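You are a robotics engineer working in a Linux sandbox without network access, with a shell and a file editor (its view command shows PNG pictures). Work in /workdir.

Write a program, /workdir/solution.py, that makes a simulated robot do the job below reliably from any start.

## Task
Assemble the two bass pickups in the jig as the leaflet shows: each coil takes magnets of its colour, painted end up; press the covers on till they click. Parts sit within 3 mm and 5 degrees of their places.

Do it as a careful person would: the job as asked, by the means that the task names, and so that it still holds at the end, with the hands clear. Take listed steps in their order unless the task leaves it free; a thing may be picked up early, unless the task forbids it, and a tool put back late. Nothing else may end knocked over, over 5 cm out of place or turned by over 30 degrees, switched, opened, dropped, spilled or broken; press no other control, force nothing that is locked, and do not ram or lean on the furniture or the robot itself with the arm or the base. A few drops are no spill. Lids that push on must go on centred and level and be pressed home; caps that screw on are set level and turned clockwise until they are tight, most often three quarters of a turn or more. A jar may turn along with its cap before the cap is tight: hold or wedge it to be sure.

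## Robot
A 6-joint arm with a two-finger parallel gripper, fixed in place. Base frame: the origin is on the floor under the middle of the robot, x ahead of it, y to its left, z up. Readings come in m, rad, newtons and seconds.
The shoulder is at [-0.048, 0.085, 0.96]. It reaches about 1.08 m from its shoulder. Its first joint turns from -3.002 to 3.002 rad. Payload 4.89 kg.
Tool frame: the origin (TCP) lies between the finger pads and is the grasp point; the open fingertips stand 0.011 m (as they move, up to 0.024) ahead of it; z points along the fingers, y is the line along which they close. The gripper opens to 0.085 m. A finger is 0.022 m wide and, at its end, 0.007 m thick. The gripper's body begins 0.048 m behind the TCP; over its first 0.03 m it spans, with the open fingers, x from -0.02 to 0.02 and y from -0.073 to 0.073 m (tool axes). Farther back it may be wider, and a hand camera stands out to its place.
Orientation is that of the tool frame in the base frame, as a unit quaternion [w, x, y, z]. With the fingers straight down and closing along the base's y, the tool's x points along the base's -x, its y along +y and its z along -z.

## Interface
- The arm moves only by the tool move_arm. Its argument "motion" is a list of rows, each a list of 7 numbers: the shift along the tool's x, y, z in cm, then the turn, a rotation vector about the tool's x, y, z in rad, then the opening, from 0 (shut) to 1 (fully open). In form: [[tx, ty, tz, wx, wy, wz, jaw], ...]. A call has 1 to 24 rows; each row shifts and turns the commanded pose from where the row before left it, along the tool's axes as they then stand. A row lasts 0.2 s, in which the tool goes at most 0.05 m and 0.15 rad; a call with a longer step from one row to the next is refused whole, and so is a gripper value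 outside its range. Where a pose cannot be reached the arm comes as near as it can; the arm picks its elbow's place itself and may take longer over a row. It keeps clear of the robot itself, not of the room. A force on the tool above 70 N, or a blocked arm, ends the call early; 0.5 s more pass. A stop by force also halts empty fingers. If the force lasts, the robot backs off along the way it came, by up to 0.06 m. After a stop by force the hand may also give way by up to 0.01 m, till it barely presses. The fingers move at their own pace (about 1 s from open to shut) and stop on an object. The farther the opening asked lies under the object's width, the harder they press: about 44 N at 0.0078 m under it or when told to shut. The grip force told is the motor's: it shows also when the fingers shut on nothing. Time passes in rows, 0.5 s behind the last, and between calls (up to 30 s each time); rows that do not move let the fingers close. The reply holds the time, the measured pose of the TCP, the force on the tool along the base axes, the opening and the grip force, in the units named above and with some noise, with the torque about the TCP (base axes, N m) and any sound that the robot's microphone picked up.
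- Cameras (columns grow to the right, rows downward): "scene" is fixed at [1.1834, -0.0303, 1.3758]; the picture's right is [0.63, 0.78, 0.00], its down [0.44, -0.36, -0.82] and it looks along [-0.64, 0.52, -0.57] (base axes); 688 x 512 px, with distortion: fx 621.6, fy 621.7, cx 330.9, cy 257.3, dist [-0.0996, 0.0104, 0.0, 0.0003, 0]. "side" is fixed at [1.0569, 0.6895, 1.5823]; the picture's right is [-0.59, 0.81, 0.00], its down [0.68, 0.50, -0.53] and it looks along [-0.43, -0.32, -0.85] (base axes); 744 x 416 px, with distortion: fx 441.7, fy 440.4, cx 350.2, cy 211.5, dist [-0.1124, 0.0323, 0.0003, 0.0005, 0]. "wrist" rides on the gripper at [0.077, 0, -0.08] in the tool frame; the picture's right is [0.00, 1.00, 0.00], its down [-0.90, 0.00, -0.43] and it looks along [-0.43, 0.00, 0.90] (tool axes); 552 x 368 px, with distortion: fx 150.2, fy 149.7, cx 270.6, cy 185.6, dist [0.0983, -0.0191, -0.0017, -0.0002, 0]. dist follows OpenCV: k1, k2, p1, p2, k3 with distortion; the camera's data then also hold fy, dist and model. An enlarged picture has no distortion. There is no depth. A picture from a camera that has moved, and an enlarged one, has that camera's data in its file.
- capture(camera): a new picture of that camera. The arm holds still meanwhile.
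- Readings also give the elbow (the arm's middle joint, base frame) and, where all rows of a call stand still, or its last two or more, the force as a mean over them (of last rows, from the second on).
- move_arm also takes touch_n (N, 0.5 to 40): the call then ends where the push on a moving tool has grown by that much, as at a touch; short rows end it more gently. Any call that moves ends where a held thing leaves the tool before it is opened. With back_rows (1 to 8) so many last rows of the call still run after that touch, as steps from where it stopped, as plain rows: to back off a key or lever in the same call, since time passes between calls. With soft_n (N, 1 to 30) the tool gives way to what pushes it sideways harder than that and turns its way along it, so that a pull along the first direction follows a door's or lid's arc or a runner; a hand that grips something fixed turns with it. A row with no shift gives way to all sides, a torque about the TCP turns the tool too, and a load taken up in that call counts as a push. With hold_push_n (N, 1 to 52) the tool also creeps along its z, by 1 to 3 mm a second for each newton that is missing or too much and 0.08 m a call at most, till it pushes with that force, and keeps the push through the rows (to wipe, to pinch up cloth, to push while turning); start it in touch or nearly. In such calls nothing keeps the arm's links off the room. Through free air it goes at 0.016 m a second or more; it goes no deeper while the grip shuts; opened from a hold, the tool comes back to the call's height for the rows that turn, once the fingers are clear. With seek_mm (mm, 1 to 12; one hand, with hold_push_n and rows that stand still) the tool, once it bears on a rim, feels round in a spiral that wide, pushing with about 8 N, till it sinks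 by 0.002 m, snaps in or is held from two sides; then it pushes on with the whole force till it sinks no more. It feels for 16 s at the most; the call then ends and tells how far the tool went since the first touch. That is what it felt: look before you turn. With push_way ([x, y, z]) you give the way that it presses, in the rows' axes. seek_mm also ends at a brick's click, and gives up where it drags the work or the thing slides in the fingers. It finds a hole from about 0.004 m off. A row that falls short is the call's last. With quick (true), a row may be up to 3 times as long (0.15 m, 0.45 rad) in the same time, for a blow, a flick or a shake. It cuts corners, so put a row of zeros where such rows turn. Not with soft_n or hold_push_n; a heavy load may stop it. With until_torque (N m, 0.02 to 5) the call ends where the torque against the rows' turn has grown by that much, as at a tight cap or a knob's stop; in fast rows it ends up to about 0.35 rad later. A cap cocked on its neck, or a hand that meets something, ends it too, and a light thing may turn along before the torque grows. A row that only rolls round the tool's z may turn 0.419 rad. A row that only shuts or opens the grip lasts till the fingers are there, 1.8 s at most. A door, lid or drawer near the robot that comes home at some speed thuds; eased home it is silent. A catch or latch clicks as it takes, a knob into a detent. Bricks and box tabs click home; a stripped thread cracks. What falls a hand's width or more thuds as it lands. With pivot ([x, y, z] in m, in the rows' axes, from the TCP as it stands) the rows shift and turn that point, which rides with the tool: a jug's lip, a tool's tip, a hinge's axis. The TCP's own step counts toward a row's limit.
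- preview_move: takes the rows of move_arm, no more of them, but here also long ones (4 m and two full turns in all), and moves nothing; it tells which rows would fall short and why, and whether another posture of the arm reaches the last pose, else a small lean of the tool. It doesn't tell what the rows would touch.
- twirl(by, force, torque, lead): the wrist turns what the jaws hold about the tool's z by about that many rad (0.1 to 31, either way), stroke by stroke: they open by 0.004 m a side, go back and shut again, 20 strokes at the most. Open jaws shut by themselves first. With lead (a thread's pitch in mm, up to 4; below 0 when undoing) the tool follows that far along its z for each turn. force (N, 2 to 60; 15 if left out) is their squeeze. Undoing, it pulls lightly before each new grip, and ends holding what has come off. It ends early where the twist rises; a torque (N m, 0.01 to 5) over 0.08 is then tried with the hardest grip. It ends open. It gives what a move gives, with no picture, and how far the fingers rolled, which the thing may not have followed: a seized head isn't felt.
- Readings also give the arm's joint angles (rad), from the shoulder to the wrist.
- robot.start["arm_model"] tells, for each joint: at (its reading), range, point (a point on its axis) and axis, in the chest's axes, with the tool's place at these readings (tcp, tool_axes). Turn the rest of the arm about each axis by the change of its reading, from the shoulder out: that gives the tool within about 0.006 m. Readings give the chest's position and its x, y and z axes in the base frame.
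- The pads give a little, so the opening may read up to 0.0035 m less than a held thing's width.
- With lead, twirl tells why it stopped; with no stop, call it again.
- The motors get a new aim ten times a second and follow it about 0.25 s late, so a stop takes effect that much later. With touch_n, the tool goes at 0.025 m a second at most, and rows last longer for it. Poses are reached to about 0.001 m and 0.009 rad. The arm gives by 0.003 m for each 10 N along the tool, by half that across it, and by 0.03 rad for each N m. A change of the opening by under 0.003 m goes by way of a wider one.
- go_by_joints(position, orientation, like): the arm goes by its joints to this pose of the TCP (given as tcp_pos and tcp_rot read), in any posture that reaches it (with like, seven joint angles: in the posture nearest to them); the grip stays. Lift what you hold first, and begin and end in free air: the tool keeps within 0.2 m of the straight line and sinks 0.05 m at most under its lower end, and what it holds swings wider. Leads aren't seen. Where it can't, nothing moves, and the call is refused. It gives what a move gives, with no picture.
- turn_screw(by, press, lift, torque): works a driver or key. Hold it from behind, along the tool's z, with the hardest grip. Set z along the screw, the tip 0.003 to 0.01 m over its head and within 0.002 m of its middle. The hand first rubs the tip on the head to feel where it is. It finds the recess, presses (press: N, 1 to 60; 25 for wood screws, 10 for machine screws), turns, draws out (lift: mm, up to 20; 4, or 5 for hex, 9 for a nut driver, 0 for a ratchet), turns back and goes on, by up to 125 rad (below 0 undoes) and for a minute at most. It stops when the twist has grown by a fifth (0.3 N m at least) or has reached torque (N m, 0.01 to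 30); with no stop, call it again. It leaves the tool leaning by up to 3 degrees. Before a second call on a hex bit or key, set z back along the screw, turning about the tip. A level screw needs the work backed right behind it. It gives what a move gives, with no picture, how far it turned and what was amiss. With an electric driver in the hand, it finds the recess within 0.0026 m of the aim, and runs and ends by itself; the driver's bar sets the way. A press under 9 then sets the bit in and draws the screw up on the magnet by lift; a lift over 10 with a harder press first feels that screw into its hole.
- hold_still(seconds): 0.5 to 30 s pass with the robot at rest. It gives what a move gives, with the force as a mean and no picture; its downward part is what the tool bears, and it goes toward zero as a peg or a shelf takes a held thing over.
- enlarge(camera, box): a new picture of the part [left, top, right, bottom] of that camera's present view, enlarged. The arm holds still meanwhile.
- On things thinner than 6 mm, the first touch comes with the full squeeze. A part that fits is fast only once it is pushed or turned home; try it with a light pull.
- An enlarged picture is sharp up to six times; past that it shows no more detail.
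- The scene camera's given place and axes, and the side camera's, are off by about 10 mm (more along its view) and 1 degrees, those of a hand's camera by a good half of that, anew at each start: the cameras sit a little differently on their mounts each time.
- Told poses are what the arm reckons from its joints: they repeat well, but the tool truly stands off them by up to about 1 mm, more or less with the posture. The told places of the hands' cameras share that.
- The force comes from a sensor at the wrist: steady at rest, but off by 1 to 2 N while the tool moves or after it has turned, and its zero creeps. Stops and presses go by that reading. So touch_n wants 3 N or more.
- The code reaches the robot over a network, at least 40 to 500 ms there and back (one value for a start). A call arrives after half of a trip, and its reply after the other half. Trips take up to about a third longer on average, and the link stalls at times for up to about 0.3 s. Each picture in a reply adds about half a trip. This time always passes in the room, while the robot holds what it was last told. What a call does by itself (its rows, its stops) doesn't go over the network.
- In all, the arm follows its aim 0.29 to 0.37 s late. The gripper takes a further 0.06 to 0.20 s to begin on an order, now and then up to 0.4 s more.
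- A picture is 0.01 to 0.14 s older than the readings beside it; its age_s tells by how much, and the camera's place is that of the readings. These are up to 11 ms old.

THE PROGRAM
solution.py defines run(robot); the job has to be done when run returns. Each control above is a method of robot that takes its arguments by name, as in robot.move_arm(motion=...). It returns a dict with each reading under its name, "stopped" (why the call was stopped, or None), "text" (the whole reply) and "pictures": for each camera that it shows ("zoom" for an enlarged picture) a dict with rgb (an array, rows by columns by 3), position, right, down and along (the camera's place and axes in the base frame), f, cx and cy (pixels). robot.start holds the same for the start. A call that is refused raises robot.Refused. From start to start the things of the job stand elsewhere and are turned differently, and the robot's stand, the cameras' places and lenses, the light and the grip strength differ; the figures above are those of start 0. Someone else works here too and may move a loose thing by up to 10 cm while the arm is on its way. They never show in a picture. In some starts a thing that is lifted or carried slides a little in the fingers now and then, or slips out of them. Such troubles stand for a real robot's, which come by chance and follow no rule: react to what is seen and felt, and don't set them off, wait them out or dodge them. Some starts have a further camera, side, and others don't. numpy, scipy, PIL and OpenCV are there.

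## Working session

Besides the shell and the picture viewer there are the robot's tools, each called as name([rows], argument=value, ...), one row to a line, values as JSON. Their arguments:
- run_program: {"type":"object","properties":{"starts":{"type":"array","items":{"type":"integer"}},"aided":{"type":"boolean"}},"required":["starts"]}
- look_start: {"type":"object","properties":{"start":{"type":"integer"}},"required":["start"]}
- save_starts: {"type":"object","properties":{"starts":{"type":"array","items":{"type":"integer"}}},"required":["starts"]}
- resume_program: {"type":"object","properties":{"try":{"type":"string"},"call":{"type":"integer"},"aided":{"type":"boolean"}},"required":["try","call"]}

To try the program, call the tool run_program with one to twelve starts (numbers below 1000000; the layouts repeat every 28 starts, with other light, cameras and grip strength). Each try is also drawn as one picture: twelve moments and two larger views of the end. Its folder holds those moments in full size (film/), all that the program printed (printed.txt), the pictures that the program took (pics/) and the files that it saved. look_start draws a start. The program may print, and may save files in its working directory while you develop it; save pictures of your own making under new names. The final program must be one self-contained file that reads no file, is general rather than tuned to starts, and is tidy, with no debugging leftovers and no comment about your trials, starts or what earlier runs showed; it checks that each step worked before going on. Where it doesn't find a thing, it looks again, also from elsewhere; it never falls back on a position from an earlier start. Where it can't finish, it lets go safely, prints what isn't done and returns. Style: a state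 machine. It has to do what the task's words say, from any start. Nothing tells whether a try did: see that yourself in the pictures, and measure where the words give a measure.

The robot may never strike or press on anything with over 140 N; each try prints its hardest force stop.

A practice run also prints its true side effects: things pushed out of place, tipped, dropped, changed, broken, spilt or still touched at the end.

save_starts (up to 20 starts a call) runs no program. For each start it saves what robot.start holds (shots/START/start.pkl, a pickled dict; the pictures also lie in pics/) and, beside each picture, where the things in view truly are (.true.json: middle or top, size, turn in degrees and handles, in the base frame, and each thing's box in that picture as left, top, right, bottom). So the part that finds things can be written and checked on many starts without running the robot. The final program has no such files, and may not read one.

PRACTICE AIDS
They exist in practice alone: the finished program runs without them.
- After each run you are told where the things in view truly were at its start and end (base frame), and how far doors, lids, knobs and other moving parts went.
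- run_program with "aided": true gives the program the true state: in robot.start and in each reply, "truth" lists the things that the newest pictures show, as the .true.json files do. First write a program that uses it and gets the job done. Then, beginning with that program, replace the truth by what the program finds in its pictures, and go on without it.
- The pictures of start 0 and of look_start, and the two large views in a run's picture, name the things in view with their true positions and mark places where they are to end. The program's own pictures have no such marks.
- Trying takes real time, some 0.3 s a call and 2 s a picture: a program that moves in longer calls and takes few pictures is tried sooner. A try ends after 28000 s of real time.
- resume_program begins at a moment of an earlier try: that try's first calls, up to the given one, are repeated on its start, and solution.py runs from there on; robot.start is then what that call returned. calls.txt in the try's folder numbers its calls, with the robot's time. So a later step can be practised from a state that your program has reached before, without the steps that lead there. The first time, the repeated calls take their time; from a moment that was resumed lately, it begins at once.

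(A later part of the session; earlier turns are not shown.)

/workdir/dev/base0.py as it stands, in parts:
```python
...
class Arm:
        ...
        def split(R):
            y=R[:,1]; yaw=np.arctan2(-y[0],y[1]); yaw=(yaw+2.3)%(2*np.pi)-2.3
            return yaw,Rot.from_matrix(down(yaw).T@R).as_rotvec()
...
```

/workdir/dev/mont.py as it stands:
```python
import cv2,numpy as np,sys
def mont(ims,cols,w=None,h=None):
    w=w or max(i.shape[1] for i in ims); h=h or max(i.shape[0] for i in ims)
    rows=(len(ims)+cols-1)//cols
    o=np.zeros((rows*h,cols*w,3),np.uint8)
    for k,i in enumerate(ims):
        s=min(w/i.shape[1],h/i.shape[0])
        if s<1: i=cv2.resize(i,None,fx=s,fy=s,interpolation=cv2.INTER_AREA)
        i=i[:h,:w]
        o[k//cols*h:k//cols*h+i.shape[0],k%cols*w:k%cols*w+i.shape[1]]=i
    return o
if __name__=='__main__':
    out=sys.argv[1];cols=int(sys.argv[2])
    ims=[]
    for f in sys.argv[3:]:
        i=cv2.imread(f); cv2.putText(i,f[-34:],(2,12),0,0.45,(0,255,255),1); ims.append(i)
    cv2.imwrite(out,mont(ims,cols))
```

run_program(starts=[0], aided=true)

```text
start 0: the program ran to its end; ended at 183 s after 127 calls; force stops 0; side effects: none; picture: runs/006_start0/film.png
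truly, at the start (base frame, m): red pickup coil middle [0.671, 0.325, 0.748], turned 157.0 degrees; red pole magnet middle [0.747, 0.618, 0.75], turned 152.0 degrees; red pole magnet middle [0.879, 0.451, 0.75], turned -27.0 degrees; red pole magnet middle [0.58, 0.339, 0.75], turned 134.0 degrees; red pole magnet middle [0.6, 0.625, 0.75], turned 160.0 degrees; blue pickup coil middle [0.519, 0.614, 0.748], turned 177.0 degrees; blue pole magnet middle [0.634, 0.427, 0.75], turned -19.0 degrees; blue pole magnet middle [0.562, 0.529, 0.75], turned 76.0 degrees; blue pole magnet middle [0.737, 0.659, 0.75], turned -38.0 degrees; blue pole magnet middle [0.757, 0.333, 0.75], turned 64.0 degrees; black pickup cover middle [0.49, 0.405, 0.748], turned -180.0 degrees; cream pickup cover middle [0.523, 0.3, 0.748], turned 6.0 degrees
truly, at the end (base frame, m): red pickup coil middle [0.671, 0.325, 0.748], turned 157.0 degrees; red pole magnet middle [0.747, 0.618, 0.75], turned 152.0 degrees; red pole magnet middle [0.879, 0.451, 0.75], turned -27.0 degrees; red pole magnet middle [0.58, 0.339, 0.75], turned 134.0 degrees; red pole magnet middle [0.6, 0.625, 0.75], turned 160.0 degrees; blue pickup coil middle [0.519, 0.614, 0.748], turned 177.0 degrees; blue pole magnet middle [0.634, 0.427, 0.75], turned -19.0 degrees; blue pole magnet middle [0.562, 0.529, 0.75], turned 76.0 degrees; blue pole magnet middle [0.737, 0.659, 0.75], turned -38.0 degrees; blue pole magnet middle [0.757, 0.333, 0.75], turned 64.0 degrees; black pickup cover middle [0.49, 0.405, 0.748], turned -180.0 degrees; cream pickup cover middle [0.523, 0.3, 0.748], turned 6.0 degrees; magnet rack middle [0.81, 0.505, 0.744], turned 0.0 degrees; spare gear wheel middle [0.855, 0.335, 0.744], turned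 180.0 degrees; leaflet middle [0.672, 0.797, 0.873], turned 6.0 degrees; scrap tray middle [0.96, 0.535, 0.754], turned 0.0 degrees

go [0.56  0.44  0.745] e [-0.3  0.2 19.1] [-0.0027  0.0029 -0.0086] F [0.0, 0.2, 0.4] w 0.0 35.2 stopped in row 10: the force on the tool changed by as much as was asked; the commanded pose now lies on the row's line, as far along as the tool got None 181.1
clock: 181.1
tcp_pos: [0.5597, 0.4402, 0.7641]
tcp_rot: [-0.002, -0.685, 0.729, 0.0]
force: [0.0, 0.2, 0.4]
wrist_torque: [-0.01, -0.03, 0.02]
gripper_width: 0.0
grip_force: 35.2
joint angles: [0.52, 0.707, 0.0, 1.648, 2.351, 1.571, -0.99]
elbow: [0.296, 0.1429, 1.2831]
joints allow a turn about the tool's z of: [4.014, -1.92]
chest position: [0.0001, 0.0001, 0.9601]
chest axes: [[1.0, 0.0, 0.0], [0.0, 1.0, 0.0], [0.0, 0.0, 1.0]]
stopped in row 10: the force on the tool changed by as much as was asked; the commanded pose now lies on the row's line, as far along as the tool got
[0.5597, 0.4402, 0.7641] [0.0, -0.2, 0.4]
go [0.56  0.44  0.775] e [ 0.   0.  -0.2] [-0.0027  0.0029 -0.0086] F [-0.7, 0.1, 0.1] w 0.0 35.3 None None 183.3
```

```bash
cd /workdir; grep -v '^$' runs/006_start0/printed.txt | grep -v -E '^(chest|elbow|joint|tcp_rot|wrist|clock|grip)' | sed 's/F \[.*w 0.085.*//; s/None None//' | cut -c1-190 | tail -n +20
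```

```text
go [0.5903 0.3108 0.79  ] e [ 0.5 -1.7 -1. ] [ 0.0033 -0.0023 -0.0047] 
go [0.61  0.339 0.79 ] e [ 0.4 -1.3 -1.3] [ 0.004  0.    -0.004] 
go [0.56  0.339 0.79 ] e [ 0.  -1.  -0.9] [-0.0024  0.0031 -0.0015] 
go [0.58  0.319 0.79 ] e [ 0.5 -1.5 -1. ] [-0.0015  0.0002 -0.0069] 
go [0.58  0.369 0.79 ] e [ 0.3 -1.6 -0.3] [-0.0014 -0.0014 -0.0071] 
go [0.5518 0.3493 0.79  ] e [ 0.6 -1.6 -1.3] [-0.0007 -0.0039 -0.0073] 
go [0.56 0.44 0.8 ] e [ 0.3 -1.5 -1.1] [-0.0013  0.0043 -0.0086] 
[0.5602, 0.4384, 0.7989]
[0.5602, 0.4384, 0.7989]
[0.5602, 0.4384, 0.7989]
go [0.56 0.44 0.8 ] e [ 0.2 -1.6 -1.1] [-0.0013  0.0043 -0.0086] 
    [ 0.2 -1.6 -1.1]
go [0.56 0.44 0.8 ] e [ 0.2 -1.6 -1.1] [-0.0013  0.0043 -0.0086] 
    [ 0.2 -1.6 -1.1]
go [0.56 0.44 0.8 ] e [ 0.2 -1.6 -1.1] [-0.0013  0.0043 -0.0086] 
    [ 0.2 -1.6 -1.1]
go [0.5603 0.44   0.8   ] e [-0.1 -1.6 -1.1] [-0.0013  0.0043 -0.0086] 
    [-0.1 -1.6 -1.1]
go [0.5606 0.44   0.8   ] e [-0.4 -1.6 -1.1] [-0.0013  0.0043 -0.0086] 
    [-0.4 -1.6 -1.1]
go [0.5609 0.44   0.8   ] e [-0.7 -1.6 -1.1] [-0.0013  0.0043 -0.0086] 
    [-0.7 -1.6 -1.1]
go [0.5612 0.44   0.8   ] e [-0.1 -2.1 -1. ] [-0.0027  0.0029 -0.0086] 
    [-0.1 -2.1 -1. ]
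go [0.5609 0.44   0.8   ] e [ 0.2 -2.1 -1. ] [-0.0013  0.0043 -0.0086] 
    [ 0.2 -2.1 -1. ]
go [0.5606 0.44   0.8   ] e [-0.1 -1.6 -1. ] [-0.0013  0.0043 -0.01  ] 
    [ 0.  -1.8 -1. ]
go [0.5603 0.44   0.8   ] e [ 0.3 -1.8 -1. ] [-0.0013  0.0043 -0.0086] 
    [ 0.3 -1.8 -1. ]
go [0.56 0.44 0.8 ] e [ 0.6 -1.8 -1. ] [-0.0013  0.0043 -0.0086] 
    [ 0.6 -1.8 -1. ]
go [0.56   0.4403 0.8   ] e [ 0.  -1.5 -1. ] [-0.0013  0.0043 -0.01  ] 
    [ 0.1 -1.6 -1.1]
go [0.56   0.4406 0.8   ] e [ 0.1 -1.9 -1. ] [-0.0013  0.0043 -0.0086] 
    [ 0.1 -1.9 -1. ]
go [0.56   0.4409 0.8   ] e [ 0.1 -2.2 -1. ] [-0.0013  0.0043 -0.0086] 
    [ 0.1 -2.2 -1. ]
go [0.56   0.4406 0.8   ] e [ 0.1 -1.9 -1. ] [-0.0013  0.0043 -0.0086] 
    [ 0.1 -1.9 -1. ]
go [0.56   0.4403 0.8   ] e [ 0.1 -1.6 -1. ] [-0.0013  0.0043 -0.0086] 
    [ 0.1 -1.6 -1.1]
go [0.56 0.44 0.8 ] e [ 0.1 -1.3 -1. ] [-0.0013  0.0043 -0.0086] 
    [ 0.1 -1.3 -1. ]
go [0.56  0.44  0.795] e [ 0.  -1.6 -1.2] [-0.0027  0.0029 -0.0086] 
    [ 0.  -1.5 -1. ]
go [0.56 0.44 0.79] e [ 0.2 -1.3 -1.1] [-0.0013  0.0043 -0.0086] 
    [ 0.1 -1.3 -1.1]
go [0.56  0.44  0.789] e [-0.1 -1.4 -1.2] [-0.0013  0.0043 -0.0086] 
    [-0.1 -1.4 -1.2]
go [0.56  0.44  0.788] e [ 0.1 -1.4 -1.3] [-0.0013  0.0043 -0.0086] 
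    [ 0.1 -1.4 -1.3]
go [0.56  0.44  0.787] e [ 0.3 -1.3 -0.9] [-0.0013  0.0043 -0.0086] 
    [ 0.3 -1.3 -1. ]
go [0.56  0.44  0.792] e [ 0.1 -1.4 -0.8] [-0.0027  0.0029 -0.0086] 
    [ 0.1 -1.4 -0.9]
go [0.56  0.44  0.775] e [ 0.1 -1.4 -1.4] [-0.0027  0.0029 -0.0086] F [0.4, -1.4, -0.3] w 0.0593 0.0  151.0
go [0.56  0.44  0.745] e [ 0.  -1.3 26.1] [ 0.0001  0.0028 -0.01  ] F [0.4, 0.5, 0.7] w 0.0593 0.5 stopped in row 5: the force on the tool changed by as much as was asked; the commanded pose
tcp_pos: [0.56, 0.4387, 0.7711]
force: [0.4, 0.5, 0.7]
stopped in row 5: the force on the tool changed by as much as was asked; the commanded pose now lies on the row's line, as far along as the tool got
[0.56, 0.4387, 0.7712] [1.1, 0.0, 1.3]
go [0.56  0.44  0.775] e [-0.3 -0.1  0.1] [-0.0027  0.0029 -0.0086] F [-0.1, 0.0, -0.5] w 0.0593 0.1  155.2
go [0.56  0.44  0.775] e [-0.3  0.   0.2] [-0.0027  0.0029 -0.0086] F [-0.2, 0.3, -0.5] w 0.0425 0.1  157.1
go [0.56  0.44  0.745] e [-0.1  0.1 23.5] [-0.0013  0.0043 -0.01  ] F [0.2, -0.5, 1.3] w 0.0425 0.1 stopped in row 7: the force on the tool changed by as much as was asked; the commanded pos
tcp_pos: [0.5599, 0.4401, 0.7685]
force: [0.2, -0.5, 1.3]
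stopped in row 7: the force on the tool changed by as much as was asked; the commanded pose now lies on the row's line, as far along as the tool got
[0.5599, 0.4401, 0.7685] [0.1, -0.6, 0.9]
go [0.56  0.44  0.775] e [ 0.1 -0.8 -0.1] [-0.0027  0.0029 -0.0086] F [-0.1, -0.7, -0.3] w 0.0425 0.0  161.8
go [0.56  0.44  0.775] e [ 0.1 -0.8 -0.1] [-0.0027  0.0029 -0.0086] F [0.1, -0.2, 0.0] w 0.0254 0.1  163.6
go [0.56  0.44  0.745] e [ 0.3 -0.7 18.9] [-0.0013  0.0043 -0.0086] F [-0.2, 0.9, 1.3] w 0.0254 0.0 stopped in row 10: the force on the tool changed by as much as was asked; the commanded po
tcp_pos: [0.5603, 0.4393, 0.7639]
force: [-0.2, 0.9, 1.3]
stopped in row 10: the force on the tool changed by as much as was asked; the commanded pose now lies on the row's line, as far along as the tool got
[0.5603, 0.4394, 0.7639] [-0.5, 0.6, 1.1]
go [0.56  0.44  0.775] e [-0.5 -0.2  0.1] [-0.0027  0.0029 -0.0086] F [0.1, 0.3, -0.1] w 0.0254 0.0  169.1
go [0.56  0.44  0.775] e [-0.5 -0.2  0.2] [-0.0027  0.0029 -0.0086] F [0.0, 0.0, 0.0] w 0.009 0.0  170.9
go [0.56  0.44  0.745] e [-0.4 -0.1 19.6] [-0.0042  0.0016 -0.0086] F [0.5, 0.2, 1.6] w 0.009 0.1 stopped in row 11: the force on the tool changed by as much as was asked; the commanded pose
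tcp_pos: [0.5596, 0.4399, 0.7646]
force: [0.5, 0.2, 1.6]
stopped in row 11: the force on the tool changed by as much as was asked; the commanded pose now lies on the row's line, as far along as the tool got
[0.5596, 0.4399, 0.7646] [0.4, 0.1, 1.3]
go [0.56  0.44  0.775] e [ 0.1  0.7 -0.2] [-0.0027  0.0029 -0.0086] F [0.2, -0.3, 0.3] w 0.009 0.0  176.2
go [0.56  0.44  0.775] e [ 0.2  0.7 -0.1] [-0.0027  0.0029 -0.0086] F [0.9, 0.2, 0.7] w 0.0 35.5  178.1
go [0.56  0.44  0.745] e [-0.3  0.2 19.1] [-0.0027  0.0029 -0.0086] F [0.0, 0.2, 0.4] w 0.0 35.2 stopped in row 10: the force on the tool changed by as much as was asked; the commanded pose 
tcp_pos: [0.5597, 0.4402, 0.7641]
force: [0.0, 0.2, 0.4]
stopped in row 10: the force on the tool changed by as much as was asked; the commanded pose now lies on the row's line, as far along as the tool got
[0.5597, 0.4402, 0.7641] [0.0, -0.2, 0.4]
go [0.56  0.44  0.775] e [ 0.   0.  -0.2] [-0.0027  0.0029 -0.0086] F [-0.7, 0.1, 0.1] w 0.0 35.3  183.3
```

```bash
cd /workdir; head -19 runs/006_start0/printed.txt | sed 's/F \[.*//; s/.*\] e//' ; cd runs/006_start0; python ../../dev/mont.py ../../dev/m1.png 4 $(ls pics/*zoom.png | sed -n '2p;4p;5p;8p;9p;10p;11p;14p;16p;21p;23p;25p;26p;27p;28p;29p')
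```

```text
 [-0.2 -0.4 -0.6] [0.    0.002 0.   ] 
 [-0.1 -0.3 -1.4] [ 0.0016 -0.0011 -0.0019] 
 [-0.5  0.2 -1. ] [ 0.004 -0.002  0.004] 
 [-0.3  0.  -1. ] [ 0.0011  0.0007 -0.0043] 
 [-0.7 -0.2 -1.1] [0.0017 0.0016 0.0011] 
 [-0.2 -0.2 -1. ] [-0.0014  0.0014  0.0028] 
 [-0.  -0.6 -0.7] [0.     0.     0.0006] 
 [-0.1 -0.2 -2.9] [ 0.0028  0.0005 -0.0019] 
 [ 0.3 -0.7 -2.5] [ 0.004  0.002 -0.004] 
 [ 0.1 -0.6 -2.3] [-0.0048 -0.0012 -0.003 ] 
 [ 0.3 -0.5 -2.1] [-0.002  -0.0042 -0.0025] 
 [ 0.2 -0.9 -2. ] [-0.0028  0.     -0.    ] 
 [ 0.3 -1.2 -2.3] [-0.0003 -0.002   0.0006] 
 [ 0.9 -1.6 -2.2] [-0.0028 -0.0005 -0.0063] 
 [ 0.4 -1.4 -2.2] [ 0.002  0.    -0.002] 
 [ 0.  -1.9 -2.3] [-0.0004 -0.0032 -0.002 ] 
 [-0.1 -1.4 -2.6] [ 0.0025  0.0002 -0.002 ] 
 [ 0.1 -1.5 -1.3] [ 0.0028  0.0028 -0.0028] 
 [ 0.8 -1.9 -2.2] [-0.0016  0.0023 -0.0073] 
```

View /workdir/dev/m1.png

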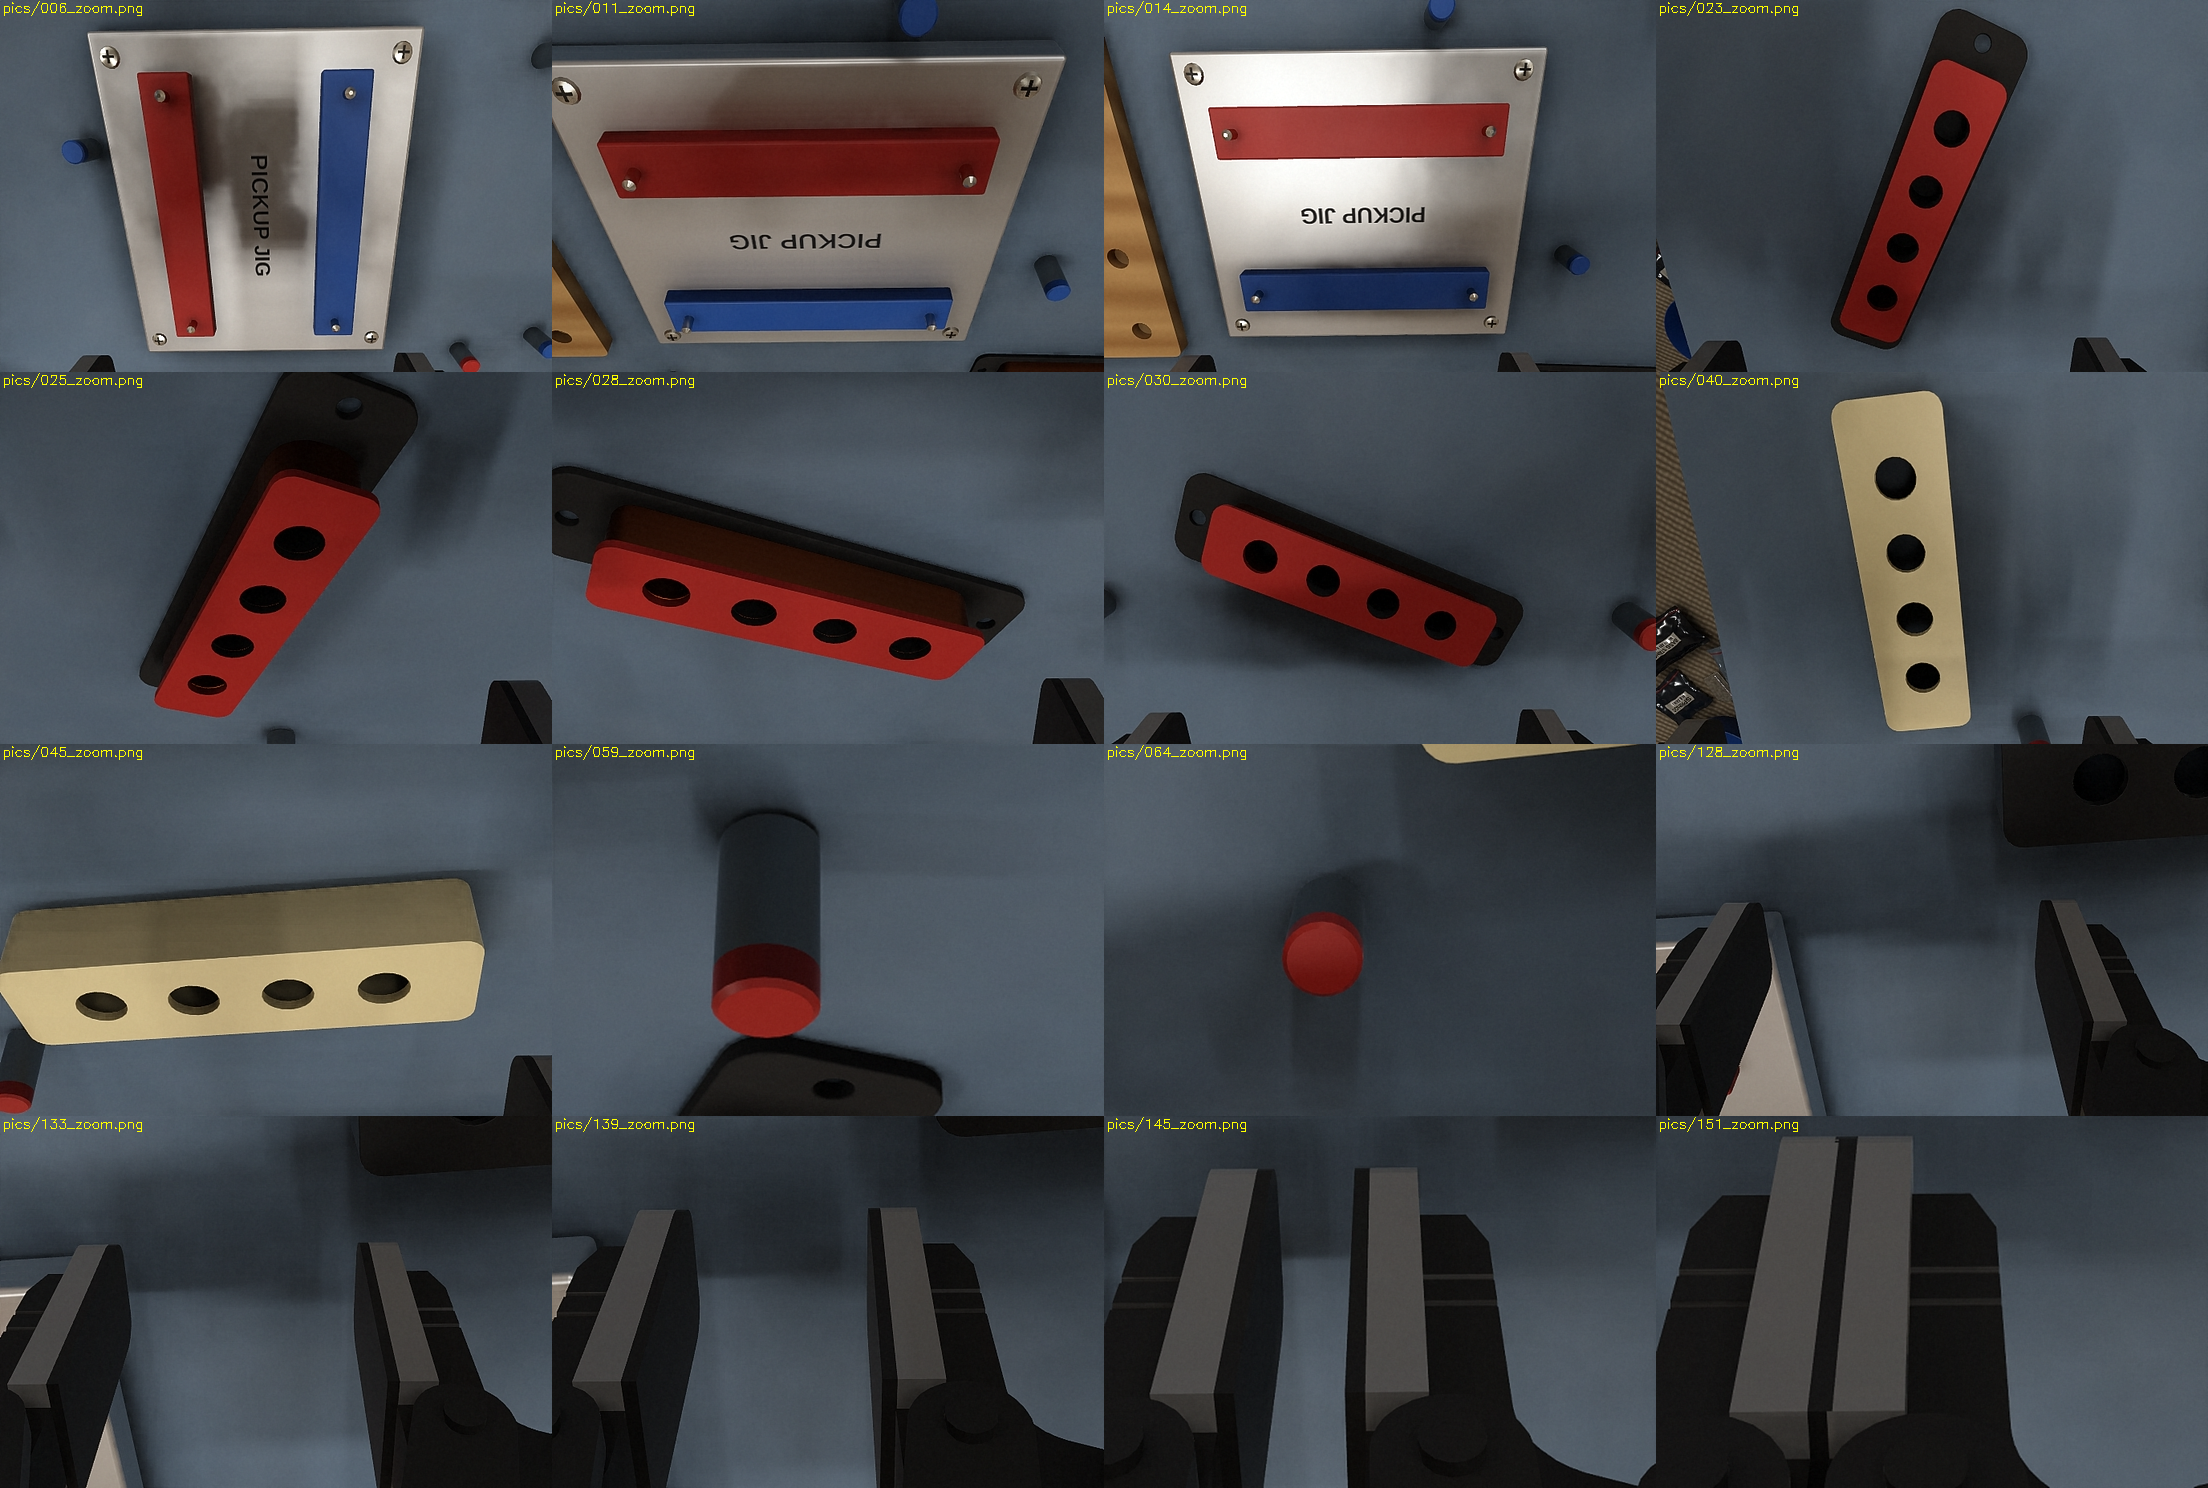

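```bash
cd /workdir; cat > dev/geo.py <<'E'
import numpy as np, cv2, pickle
from scipy.spatial.transform import Rotation as Rot
from scipy.optimize import least_squares
from scipy import ndimage
from mont import mont
np.set_printoptions(precision=3,suppress=True,linewidth=160)
log=pickle.load(open('runs/006_start0/log.pkl','rb'))
class V:
    def __init__(s,p):
        s.rgb=p['rgb'].astype(np.float32); s.R=Rot.from_matrix(np.c_[p['right'],p['down'],p['along']]).as_matrix(); s.t=p['position']*1000; s.f=p['f']; s.c=np.array([p['cx'],p['cy']])
    def proj(s,P,cal):
        R=s.R@Rot.from_rotvec(cal[3:6]/1000).as_matrix(); q=(P-s.t-s.R@cal[:3])@R
        return s.c+cal[7:9]+s.f*(1+cal[6]/1000)*q[:,:2]/q[:,2:]
def rrect(L,W,r,z,y=0,n=5):
    o=[]
    for k,(a,b) in enumerate(((1,1),(-1,1),(-1,-1),(1,-1))):
        t=np.linspace(0,np.pi/2,n)+k*np.pi/2
        o.append(np.c_[a*(L/2-r)+r*np.cos(t),y+b*(W/2-r)+r*np.sin(t),np.full(n,z)])
    return np.vstack(o)
def ring(r,z,x=0,y=0,n=40):
    t=np.arange(n)*2*np.pi/n; return np.c_[x+r*np.cos(t),y+r*np.sin(t),np.full(n,z)]
G=dict(c0=0,c1=0,c2=0,c3=0,c4=0,c5=0,df=0,dcx=0,dcy=0,
 jx=660,jy=505,jz=755,ja=0,sL=120,sW=22,sH=6,sY=37.5,
 cx=671,cy=325,cz=755.5,ca=157,fL=90,fW=22,fr=4,fT=1.6,hr=5,hp=19,bL=114,bW=27,br=6,bz=13.9,pr=2.2,px=51,
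 vx=523,vy=300,vz=756,va=6,vL=94,vW=26,vr=5,vH=16,vhr=5.2,vhp=19,
 mx=580,my=339,mz=759,mr=4.75,mc=0.7,mp=4)
def T(P,x,y,z,a): return P@Rot.from_euler('z',a,degrees=True).as_matrix().T+[x,y,z]
def bodies(tag,g):
    globals().update(g)
    if tag=='jig': return [(c,T(np.vstack([rrect(sL,sW,.5,0,s*sY),rrect(sL,sW,.5,-sH,s*sY)]),jx,jy,jz,ja)) for c,s in (('red',-1),('blue',1))]
    if tag=='coil': return [('red',T(np.vstack([rrect(fL,fW,fr,0),rrect(fL,fW,fr,-fT)]),cx,cy,cz,ca))]+[('dark',T(ring(hr,0,hp*(k-1.5)),cx,cy,cz,ca)) for k in range(4)]+[('base',T(np.vstack([rrect(bL,bW,br,-bz),rrect(bL,bW,br,-bz-1.6)]),cx,cy,cz,ca))]
    if tag=='cover': return [('cream',T(np.vstack([rrect(vL,vW,vr,0),rrect(vL,vW,vr,-vH)]),vx,vy,vz,va))]+[('dark',T(ring(vhr,0,vhp*(k-1.5)),vx,vy,vz,va)) for k in range(4)]
    if tag=='mag': return [('red',T(np.vstack([ring(mr-mc,0),ring(mr,-mc),ring(mr,-mp)]),mx,my,mz,0))]
def feat(c,tone):
    R,Gn,B=c[...,0],c[...,1],c[...,2]
    if tone=='red': return (R-Gn)/(R+Gn+40)
    if tone=='blue': return (B-R)/(B+R+20)
    if tone=='cream': return (R-B)/(R+B+20)
    if tone=='base': return -np.log(B+10)
    return -c.max(-1)/150
def edges(v,tone,uv,n,w):
    s=np.arange(-w-3,w+3.1,.5); p=(uv[:,None]+n[:,None]*s[:,None]).astype(np.float32)
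    c=cv2.remap(v.rgb,p[...,0],p[...,1],cv2.INTER_LINEAR)
    g=-ndimage.gaussian_filter1d(feat(c,tone),1.5,axis=1,order=1); g[:,:6]=0; g[:,-6:]=0
    k=np.clip(g.argmax(1),5,len(s)-6); i=np.arange(len(k)); ok=(g[i,k]>0.015)&(p.min((1,2))>0)&(p[...,0].max(1)<551)&(p[...,1].max(1)<371)
    win=c[i[:,None],k[:,None]+np.arange(-4,5)]; d=win[:,0]-win[:,-1]
    al=((win-win[:,-1:])*d[:,None]).sum(-1)/((d*d).sum(-1)[:,None]+1e-6)
    return s[k]+(al.sum(1)-4.5)*.5,ok
views=[(t,V(r['pictures']['zoom'])) for t,r in log if t!='fing']
def cal(g): return np.array([g[k] for k in 'c0 c1 c2 c3 c4 c5 df dcx dcy'.split()],float)
def solve(free,w,tags):
    obs=[]
    for t,v in views:
        if t not in tags: continue
        for b,(tone,P) in enumerate(bodies(t,G)):
            if tone=='base' and w>5: continue
            uv=v.proj(P,cal(G)); h=cv2.convexHull(uv.astype(np.float32),returnPoints=False)[:,0]; h2=np.roll(h,-1)
            e=uv[h2]-uv[h]; L=np.linalg.norm(e,axis=1); cum=np.r_[0,np.cumsum(L)]; at=np.arange(0,cum[-1],5); k=np.searchsorted(cum,at,'right')-1; a=((at-cum[k])/L[k])[:,None]
            n=np.c_[e[k,1],-e[k,0]]/L[k,None]; u=v.proj(P[h[k]]*(1-a)+P[h2[k]]*a,cal(G))
            d,ok=edges(v,tone,u,n,w*(3 if t=='mag' and w>5 else 1))
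            if tone=='base': ok&=np.abs((P[h[k]]-[G['cx'],G['cy'],0])@[np.cos(np.radians(G['ca'])),np.sin(np.radians(G['ca'])),0])>0; ok&=np.array([cv2.pointPolygonTest(cv2.convexHull(v.proj(bodies(t,G)[0][1],cal(G)).astype(np.float32)),tuple(map(float,x)),True)<-7 for x in u])
            obs.append((t,v,b,h[k][ok],h2[k][ok],a[ok],n[ok],(u+n*d[:,None])[ok]))
    def res(x,split=False):
        g=dict(G); g.update(zip(free,x)); B={t:bodies(t,g) for t in tags}; c=cal(g)
        r=[((v.proj(B[t][b][1][i]*(1-a)+B[t][b][1][j]*a,c)-m)*n).sum(1) for t,v,b,i,j,a,n,m in obs]
        return r if split else np.concatenate(r)
    r=least_squares(res,[G[k] for k in free],loss='cauchy',f_scale=w/8,diff_step=None,max_nfev=15); G.update(zip(free,r.x))
    return obs,res(r.x,True)
pose='c0 c1 c2 c3 c4 c5 jx jy jz ja cx cy cz ca vx vy vz va'.split()
for w in (35,25,15,10): solve(pose,w,('jig','coil','cover'))
al=('jig','coil','cover','mag')
for w in (10,8): solve(pose+'mx my mz sL sW sH sY fL fW vL vW'.split(),w,al)
for extra in ([],['dcx','dcy'],['dcx','dcy','df']):
  for w in (5,3,3): obs,r=solve([k for k in G if k not in('df','dcx','dcy','pr','px')]+extra,w,al)
  print({k:round(float(x),2) for k,x in G.items()}); print({t:round(float(np.median(np.abs(np.concatenate([x for o,x in zip(obs,r) if o[0]==t])))),3) for t in al})
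pickle.dump(G,open('dev/G.pkl','wb'))
ims=[]
for i in (1,3,4,7,8,9,15,20):
    t,v=views[i]; im=cv2.resize(np.clip(255*(v.rgb[...,::-1]/255)**.7,0,255).astype(np.uint8),None,fx=1,fy=1)
    for o,x in zip(obs,r):
        if o[1] is v:
            for m,e in zip(o[7],x): cv2.circle(im,tuple(np.round(m).astype(int)),1,(0,255,0) if abs(e)<.5 else (0,255,255),-1)
    ims.append(im)
cv2.imwrite('dev/m1.png',mont(ims,4))
E
time python dev/geo.py
```

```text
{'c0': 7.56, 'c1': 3.19, 'c2': 7.1, 'c3': 5.86, 'c4': -2.99, 'c5': 14.55, 'df': 0.0, 'dcx': 0.0, 'dcy': 0.0, 'jx': 666.62, 'jy': 504.78, 'jz': 757.6, 'ja': -0.24, 'sL': 115.98, 'sW': 19.43, 'sH': 6.29, 'sY': 34.79, 'cx': 672.7, 'cy': 325.15, 'cz': 752.65, 'ca': 157.01, 'fL': 85.0, 'fW': 20.37, 'fr': 3.88, 'fT': 1.82, 'hr': 4.7, 'hp': 18.34, 'bL': 110.29, 'bW': 26.23, 'br': 5.82, 'bz': 13.11, 'pr': 2.2, 'px': 51.0, 'vx': 524.38, 'vy': 299.46, 'vz': 752.92, 'va': 5.49, 'vL': 90.65, 'vW': 25.47, 'vr': 3.76, 'vH': 15.3, 'vhr': 4.95, 'vhp': 18.36, 'mx': 581.21, 'my': 339.18, 'mz': 755.73, 'mr': 4.58, 'mc': 0.52, 'mp': 3.89}
{'jig': 0.169, 'coil': 0.184, 'cover': 0.244, 'mag': 0.479}
{'c0': 7.44, 'c1': 2.75, 'c2': 8.95, 'c3': 5.51, 'c4': -3.37, 'c5': 12.71, 'df': 0.0, 'dcx': -0.43, 'dcy': 0.13, 'jx': 666.61, 'jy': 504.78, 'jz': 757.35, 'ja': -0.13, 'sL': 114.81, 'sW': 19.22, 'sH': 6.25, 'sY': 34.44, 'cx': 672.69, 'cy': 325.14, 'cz': 752.0, 'ca': 157.12, 'fL': 84.14, 'fW': 20.18, 'fr': 3.86, 'fT': 1.81, 'hr': 4.65, 'hp': 18.15, 'bL': 109.16, 'bW': 25.97, 'br': 5.77, 'bz': 12.97, 'pr': 2.2, 'px': 51.0, 'vx': 524.39, 'vy': 299.45, 'vz': 752.26, 'va': 5.6, 'vL': 89.75, 'vW': 25.21, 'vr': 3.72, 'vH': 15.14, 'vhr': 4.9, 'vhp': 18.18, 'mx': 581.21, 'my': 339.24, 'mz': 754.95, 'mr': 4.54, 'mc': 0.56, 'mp': 3.89}
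{'jig': 0.162, 'coil': 0.192, 'cover': 0.229, 'mag': 0.472}
{'c0': 7.62, 'c1': 4.01, 'c2': 2.76, 'c3': 4.51, 'c4': -3.12, 'c5': 12.17, 'df': 6.72, 'dcx': -0.45, 'dcy': 0.54, 'jx': 666.62, 'jy': 504.78, 'jz': 758.25, 'ja': -0.1, 'sL': 117.91, 'sW': 19.73, 'sH': 6.5, 'sY': 35.36, 'cx': 672.71, 'cy': 325.17, 'cz': 754.05, 'ca': 157.17, 'fL': 86.51, 'fW': 20.73, 'fr': 3.94, 'fT': 1.86, 'hr': 4.78, 'hp': 18.66, 'bL': 112.23, 'bW': 26.68, 'br': 5.96, 'bz': 13.38, 'pr': 2.2, 'px': 51.0, 'vx': 524.37, 'vy': 299.48, 'vz': 754.35, 'va': 5.65, 'vL': 92.27, 'vW': 25.9, 'vr': 3.83, 'vH': 15.56, 'vhr': 5.03, 'vhp': 18.68, 'mx': 581.2, 'my': 339.29, 'mz': 757.37, 'mr': 4.67, 'mc': 0.52, 'mp': 3.96}
{'jig': 0.172, 'coil': 0.195, 'cover': 0.226, 'mag': 0.432}
real	0m38.982s
user	0m54.169s
sys	0m0.554s
```

View /workdir/dev/m1.png

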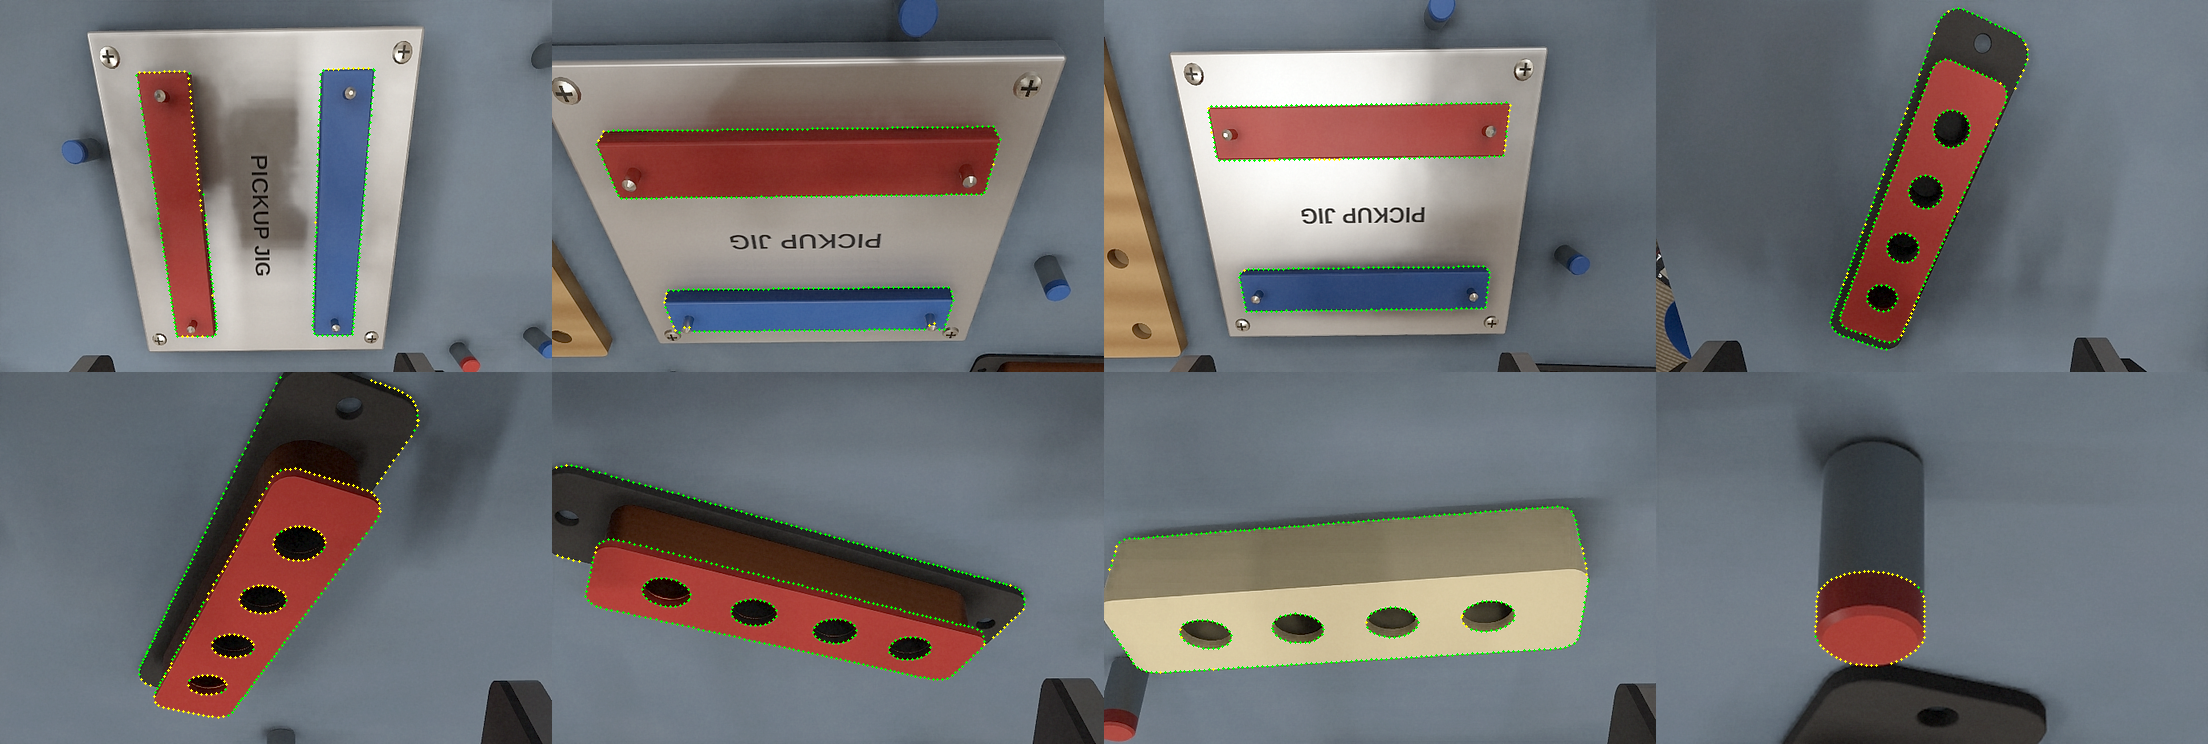

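```bash
cd /workdir; python - <<'E'
s=open('dev/geo.py').read()
s=s[:s.index("pose='c0")]+'''
G.update(pickle.load(open('dev/G.pkl','rb'))); G['hp']=G['vhp']=19; G['df']=0
al=('jig','coil','cover','mag')
for extra in (['dcx','dcy','df'],['dcx','dcy']):
  G['df']=0
  for w in (8,5,3): obs,r=solve([k for k in G if k not in('df','dcx','dcy','pr','px','hp','vhp')]+extra,w,al)
  print({k:round(float(x),2) for k,x in G.items()}); print({t:round(float(np.median(np.abs(np.concatenate([x for o,x in zip(obs,r) if o[0]==t])))),3) for t in al})
pickle.dump(G,open('dev/G2.pkl','wb'))
def plane(v,o,a,b,ra,rb,s,gam=.6):
    A,B=np.meshgrid(np.arange(ra[0],ra[1],1/s),np.arange(rb[0],rb[1],1/s))
    P=np.array(o)+A.reshape(-1,1)*np.array(a)+B.reshape(-1,1)*np.array(b)
    uv=v.proj(P,cal(G)).astype(np.float32).reshape(*A.shape,2)
    im=cv2.remap(v.rgb,uv[...,0],uv[...,1],cv2.INTER_CUBIC); im=np.ascontiguousarray(np.clip(255*(np.clip(im,0,255)[...,::-1]/255)**gam,0,255).astype(np.uint8))
    for x in range(ra[0],ra[1]):
        for y in range(rb[0],rb[1]):
            if s>10 or (x%2==0 and y%2==0): im[int((y-rb[0])*s),int((x-ra[0])*s)]=(0,255,0)
            if x%10==0 and y%10==0: cv2.circle(im,(int((x-ra[0])*s),int((y-rb[0])*s)),2,(0,255,255),-1); cv2.putText(im,f'{x},{y}',(int((x-ra[0])*s)+2,int((y-rb[0])*s)-2),0,.35,(0,255,255))
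    return im
J=[G['jx'],G['jy'],G['jz']]
ca=np.radians(G['ca']);u=np.array([np.cos(ca),np.sin(ca),0]);w=np.array([-u[1],u[0],0])
ims=[plane(views[3][1],np.array(J)+[0,-G['sY'],0],[1,0,0],[0,0,-1],(40,72),(-12,10),16),
 plane(views[1][1],np.array(J)+[0,0,-G['sH']],[1,0,0],[0,1,0],(-84,-20),(-72,-28),8),
 plane(views[3][1],np.array(J)+[0,-65,0],[1,0,0],[0,0,-1],(-10,22),(0,22),16),
 plane(views[7][1],[G['cx'],G['cy'],G['cz']-G['bz']],u,w,(30,62),(-11,11),16)]
f=[r for t,r in log if t=='fing']
for r in (f[3],f[2]):
    q=r['tcp_rot'];R=Rot.from_quat([*q[1:],q[0]]).as_matrix()
    ims.append(plane(V(r['pictures']['zoom']),np.array(r['tcp_pos'])*1000+R@[11,0,0],R[:,1],R[:,2],(-32,32),(-16,28),8))
cv2.imwrite('dev/m1.png',mont(ims,3))
'''
open('dev/geo2.py','w').write(s)
E
time python dev/geo2.py
```

```text
{'c0': 7.72, 'c1': 4.81, 'c2': -0.61, 'c3': 4.36, 'c4': -2.87, 'c5': 12.02, 'df': 5.81, 'dcx': -0.5, 'dcy': 0.52, 'jx': 666.62, 'jy': 504.79, 'jz': 758.83, 'ja': -0.09, 'sL': 120.02, 'sW': 20.07, 'sH': 6.66, 'sY': 36.0, 'cx': 672.7, 'cy': 325.14, 'cz': 755.41, 'ca': 157.2, 'fL': 88.02, 'fW': 21.08, 'fr': 4.02, 'fT': 1.93, 'hr': 4.86, 'hp': 19.0, 'bL': 113.51, 'bW': 16.1, 'br': 16.52, 'bz': 12.76, 'pr': 2.2, 'px': 51.0, 'vx': 524.36, 'vy': 299.5, 'vz': 755.69, 'va': 5.66, 'vL': 93.9, 'vW': 26.35, 'vr': 3.88, 'vH': 15.85, 'vhr': 5.12, 'vhp': 19.0, 'mx': 581.19, 'my': 339.32, 'mz': 758.92, 'mr': 4.75, 'mc': 0.57, 'mp': 4.05}
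{'jig': 0.175, 'coil': 0.191, 'cover': 0.225, 'mag': 0.424}
{'c0': 7.76, 'c1': 4.79, 'c2': 0.28, 'c3': 5.83, 'c4': -3.15, 'c5': 12.8, 'df': 0.0, 'dcx': -0.46, 'dcy': -0.05, 'jx': 666.64, 'jy': 504.78, 'jz': 758.72, 'ja': -0.13, 'sL': 120.12, 'sW': 20.11, 'sH': 6.6, 'sY': 36.04, 'cx': 672.7, 'cy': 325.14, 'cz': 755.27, 'ca': 157.14, 'fL': 88.03, 'fW': 21.07, 'fr': 4.04, 'fT': 1.93, 'hr': 4.86, 'hp': 19.0, 'bL': 111.2, 'bW': 23.95, 'br': 16.38, 'bz': -0.32, 'pr': 2.2, 'px': 51.0, 'vx': 524.36, 'vy': 299.5, 'vz': 755.53, 'va': 5.61, 'vL': 93.91, 'vW': 26.37, 'vr': 3.91, 'vH': 15.87, 'vhr': 5.12, 'vhp': 19.0, 'mx': 581.22, 'my': 339.28, 'mz': 758.73, 'mr': 4.75, 'mc': 0.59, 'mp': 4.07}
{'jig': 0.168, 'coil': 0.183, 'cover': 0.247, 'mag': 0.535}Traceback (most recent call last):
  File "/workdir/dev/geo2.py", line 95, in <module>
    q=r['tcp_rot'];R=Rot.from_quat([*q[1:],q[0]]).as_matrix()
      ~^^^^^^^^^^^
KeyError: 'tcp_rot'

real	0m19.693s
user	0m27.046s
sys	0m0.272s
```

View /workdir/dev/m1.png

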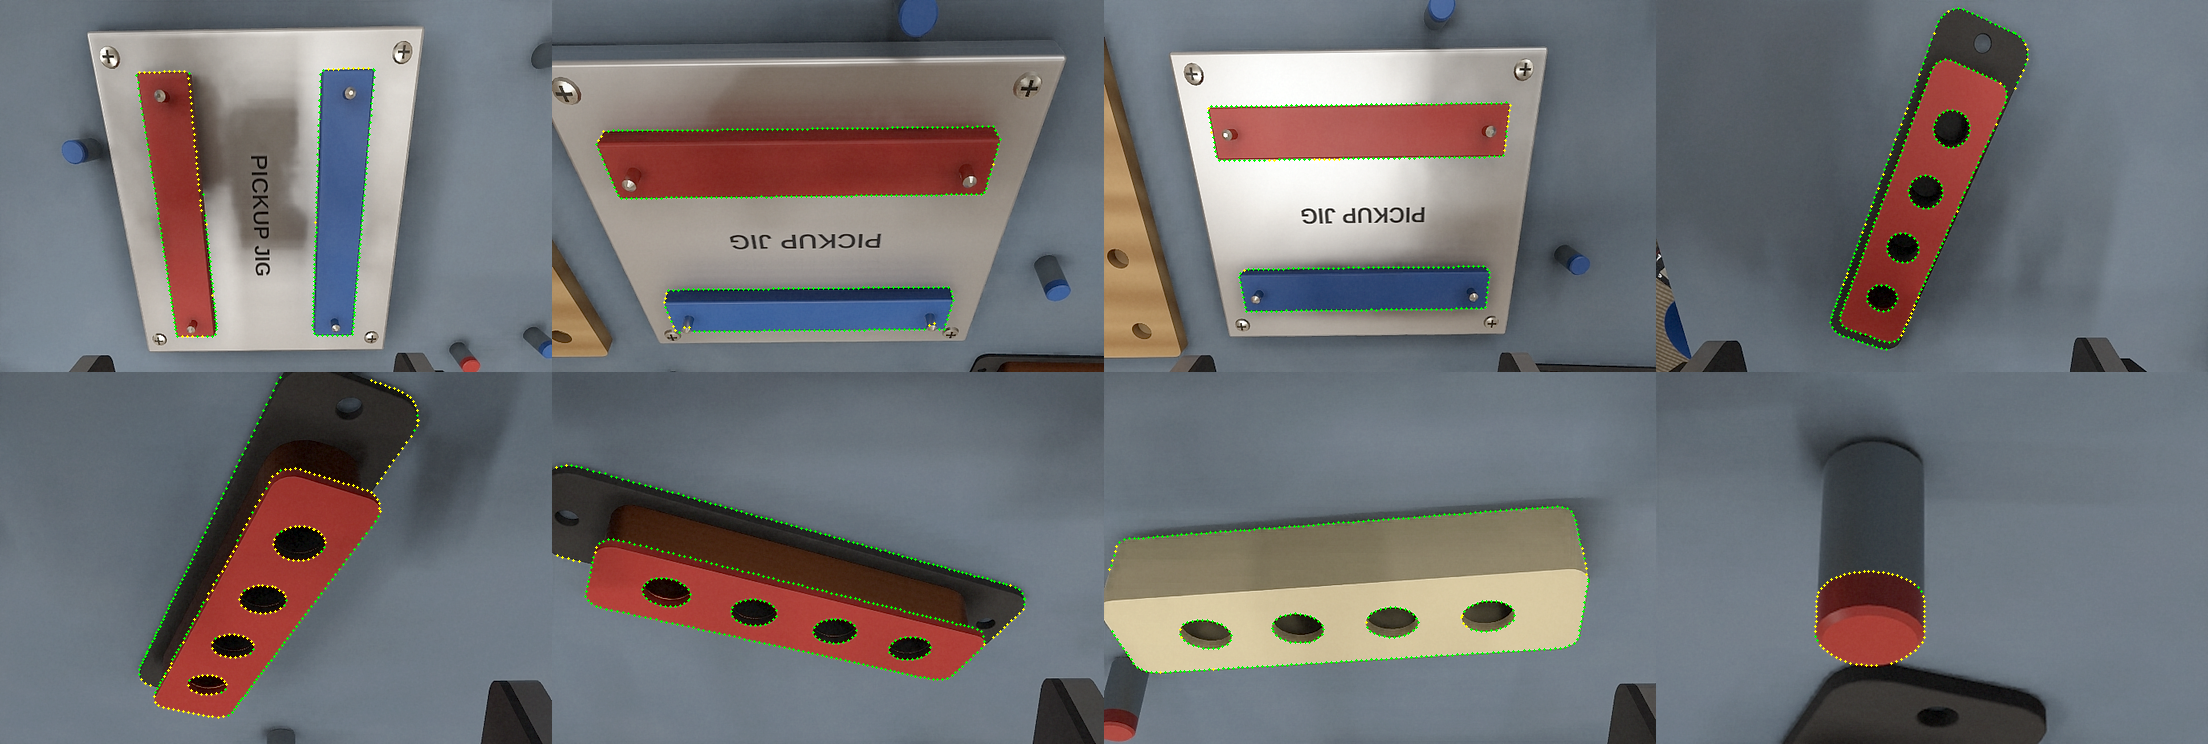

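```bash
cd /workdir; python - <<'E'
import pickle,numpy as np
from scipy.spatial.transform import Rotation as Rot
np.set_printoptions(precision=4,suppress=True,linewidth=160)
M=[];T=[];K=[]
for i in range(28):
    s=pickle.load(open(f'shots/{i}/start.pkl','rb')); p=s['pictures']['wrist']; q=s['tcp_rot']; R=Rot.from_quat([*q[1:],q[0]]).as_matrix()
    M.append(R.T@np.c_[p['right'],p['down'],p['along']]); T.append(R.T@(p['position']-s['tcp_pos'])*1000); K.append([p['f'],p['fy'],p['cx'],p['cy'],*p['dist']])
print(np.mean(M,0),np.std(M,0),np.mean(T,0),np.std(T,0),np.std(K,0))
s=open('dev/geo2.py').read()
s=s.replace("q=r['tcp_rot'];R=Rot.from_quat([*q[1:],q[0]]).as_matrix()","v=V(r['pictures']['zoom']); R=v.R@np.array(%r).T; r['tcp_pos']=(v.t-R@np.array(%r))/1000"%(np.mean(M,0).tolist(),np.mean(T,0).tolist()))
s=s.replace("for extra in (['dcx','dcy','df'],['dcx','dcy']):","G.update(pickle.load(open('dev/G2.pkl','rb')));G['bz']=13.5\nfor extra in ():")
open('dev/geo2.py','w').write(s)
E
python dev/geo2.py
```

```text
[[-0.0001 -0.9027 -0.4302]
 [ 1.     -0.0001  0.0001]
 [-0.0001 -0.4302  0.9027]] [[0.0012 0.0004 0.0008]
 [0.     0.001  0.0011]
 [0.0009 0.0008 0.0004]] [ 76.8449  -0.1523 -79.5443] [0.4559 0.5892 0.1617] [0. 0. 0. 0. 0. 0. 0. 0. 0.]
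```

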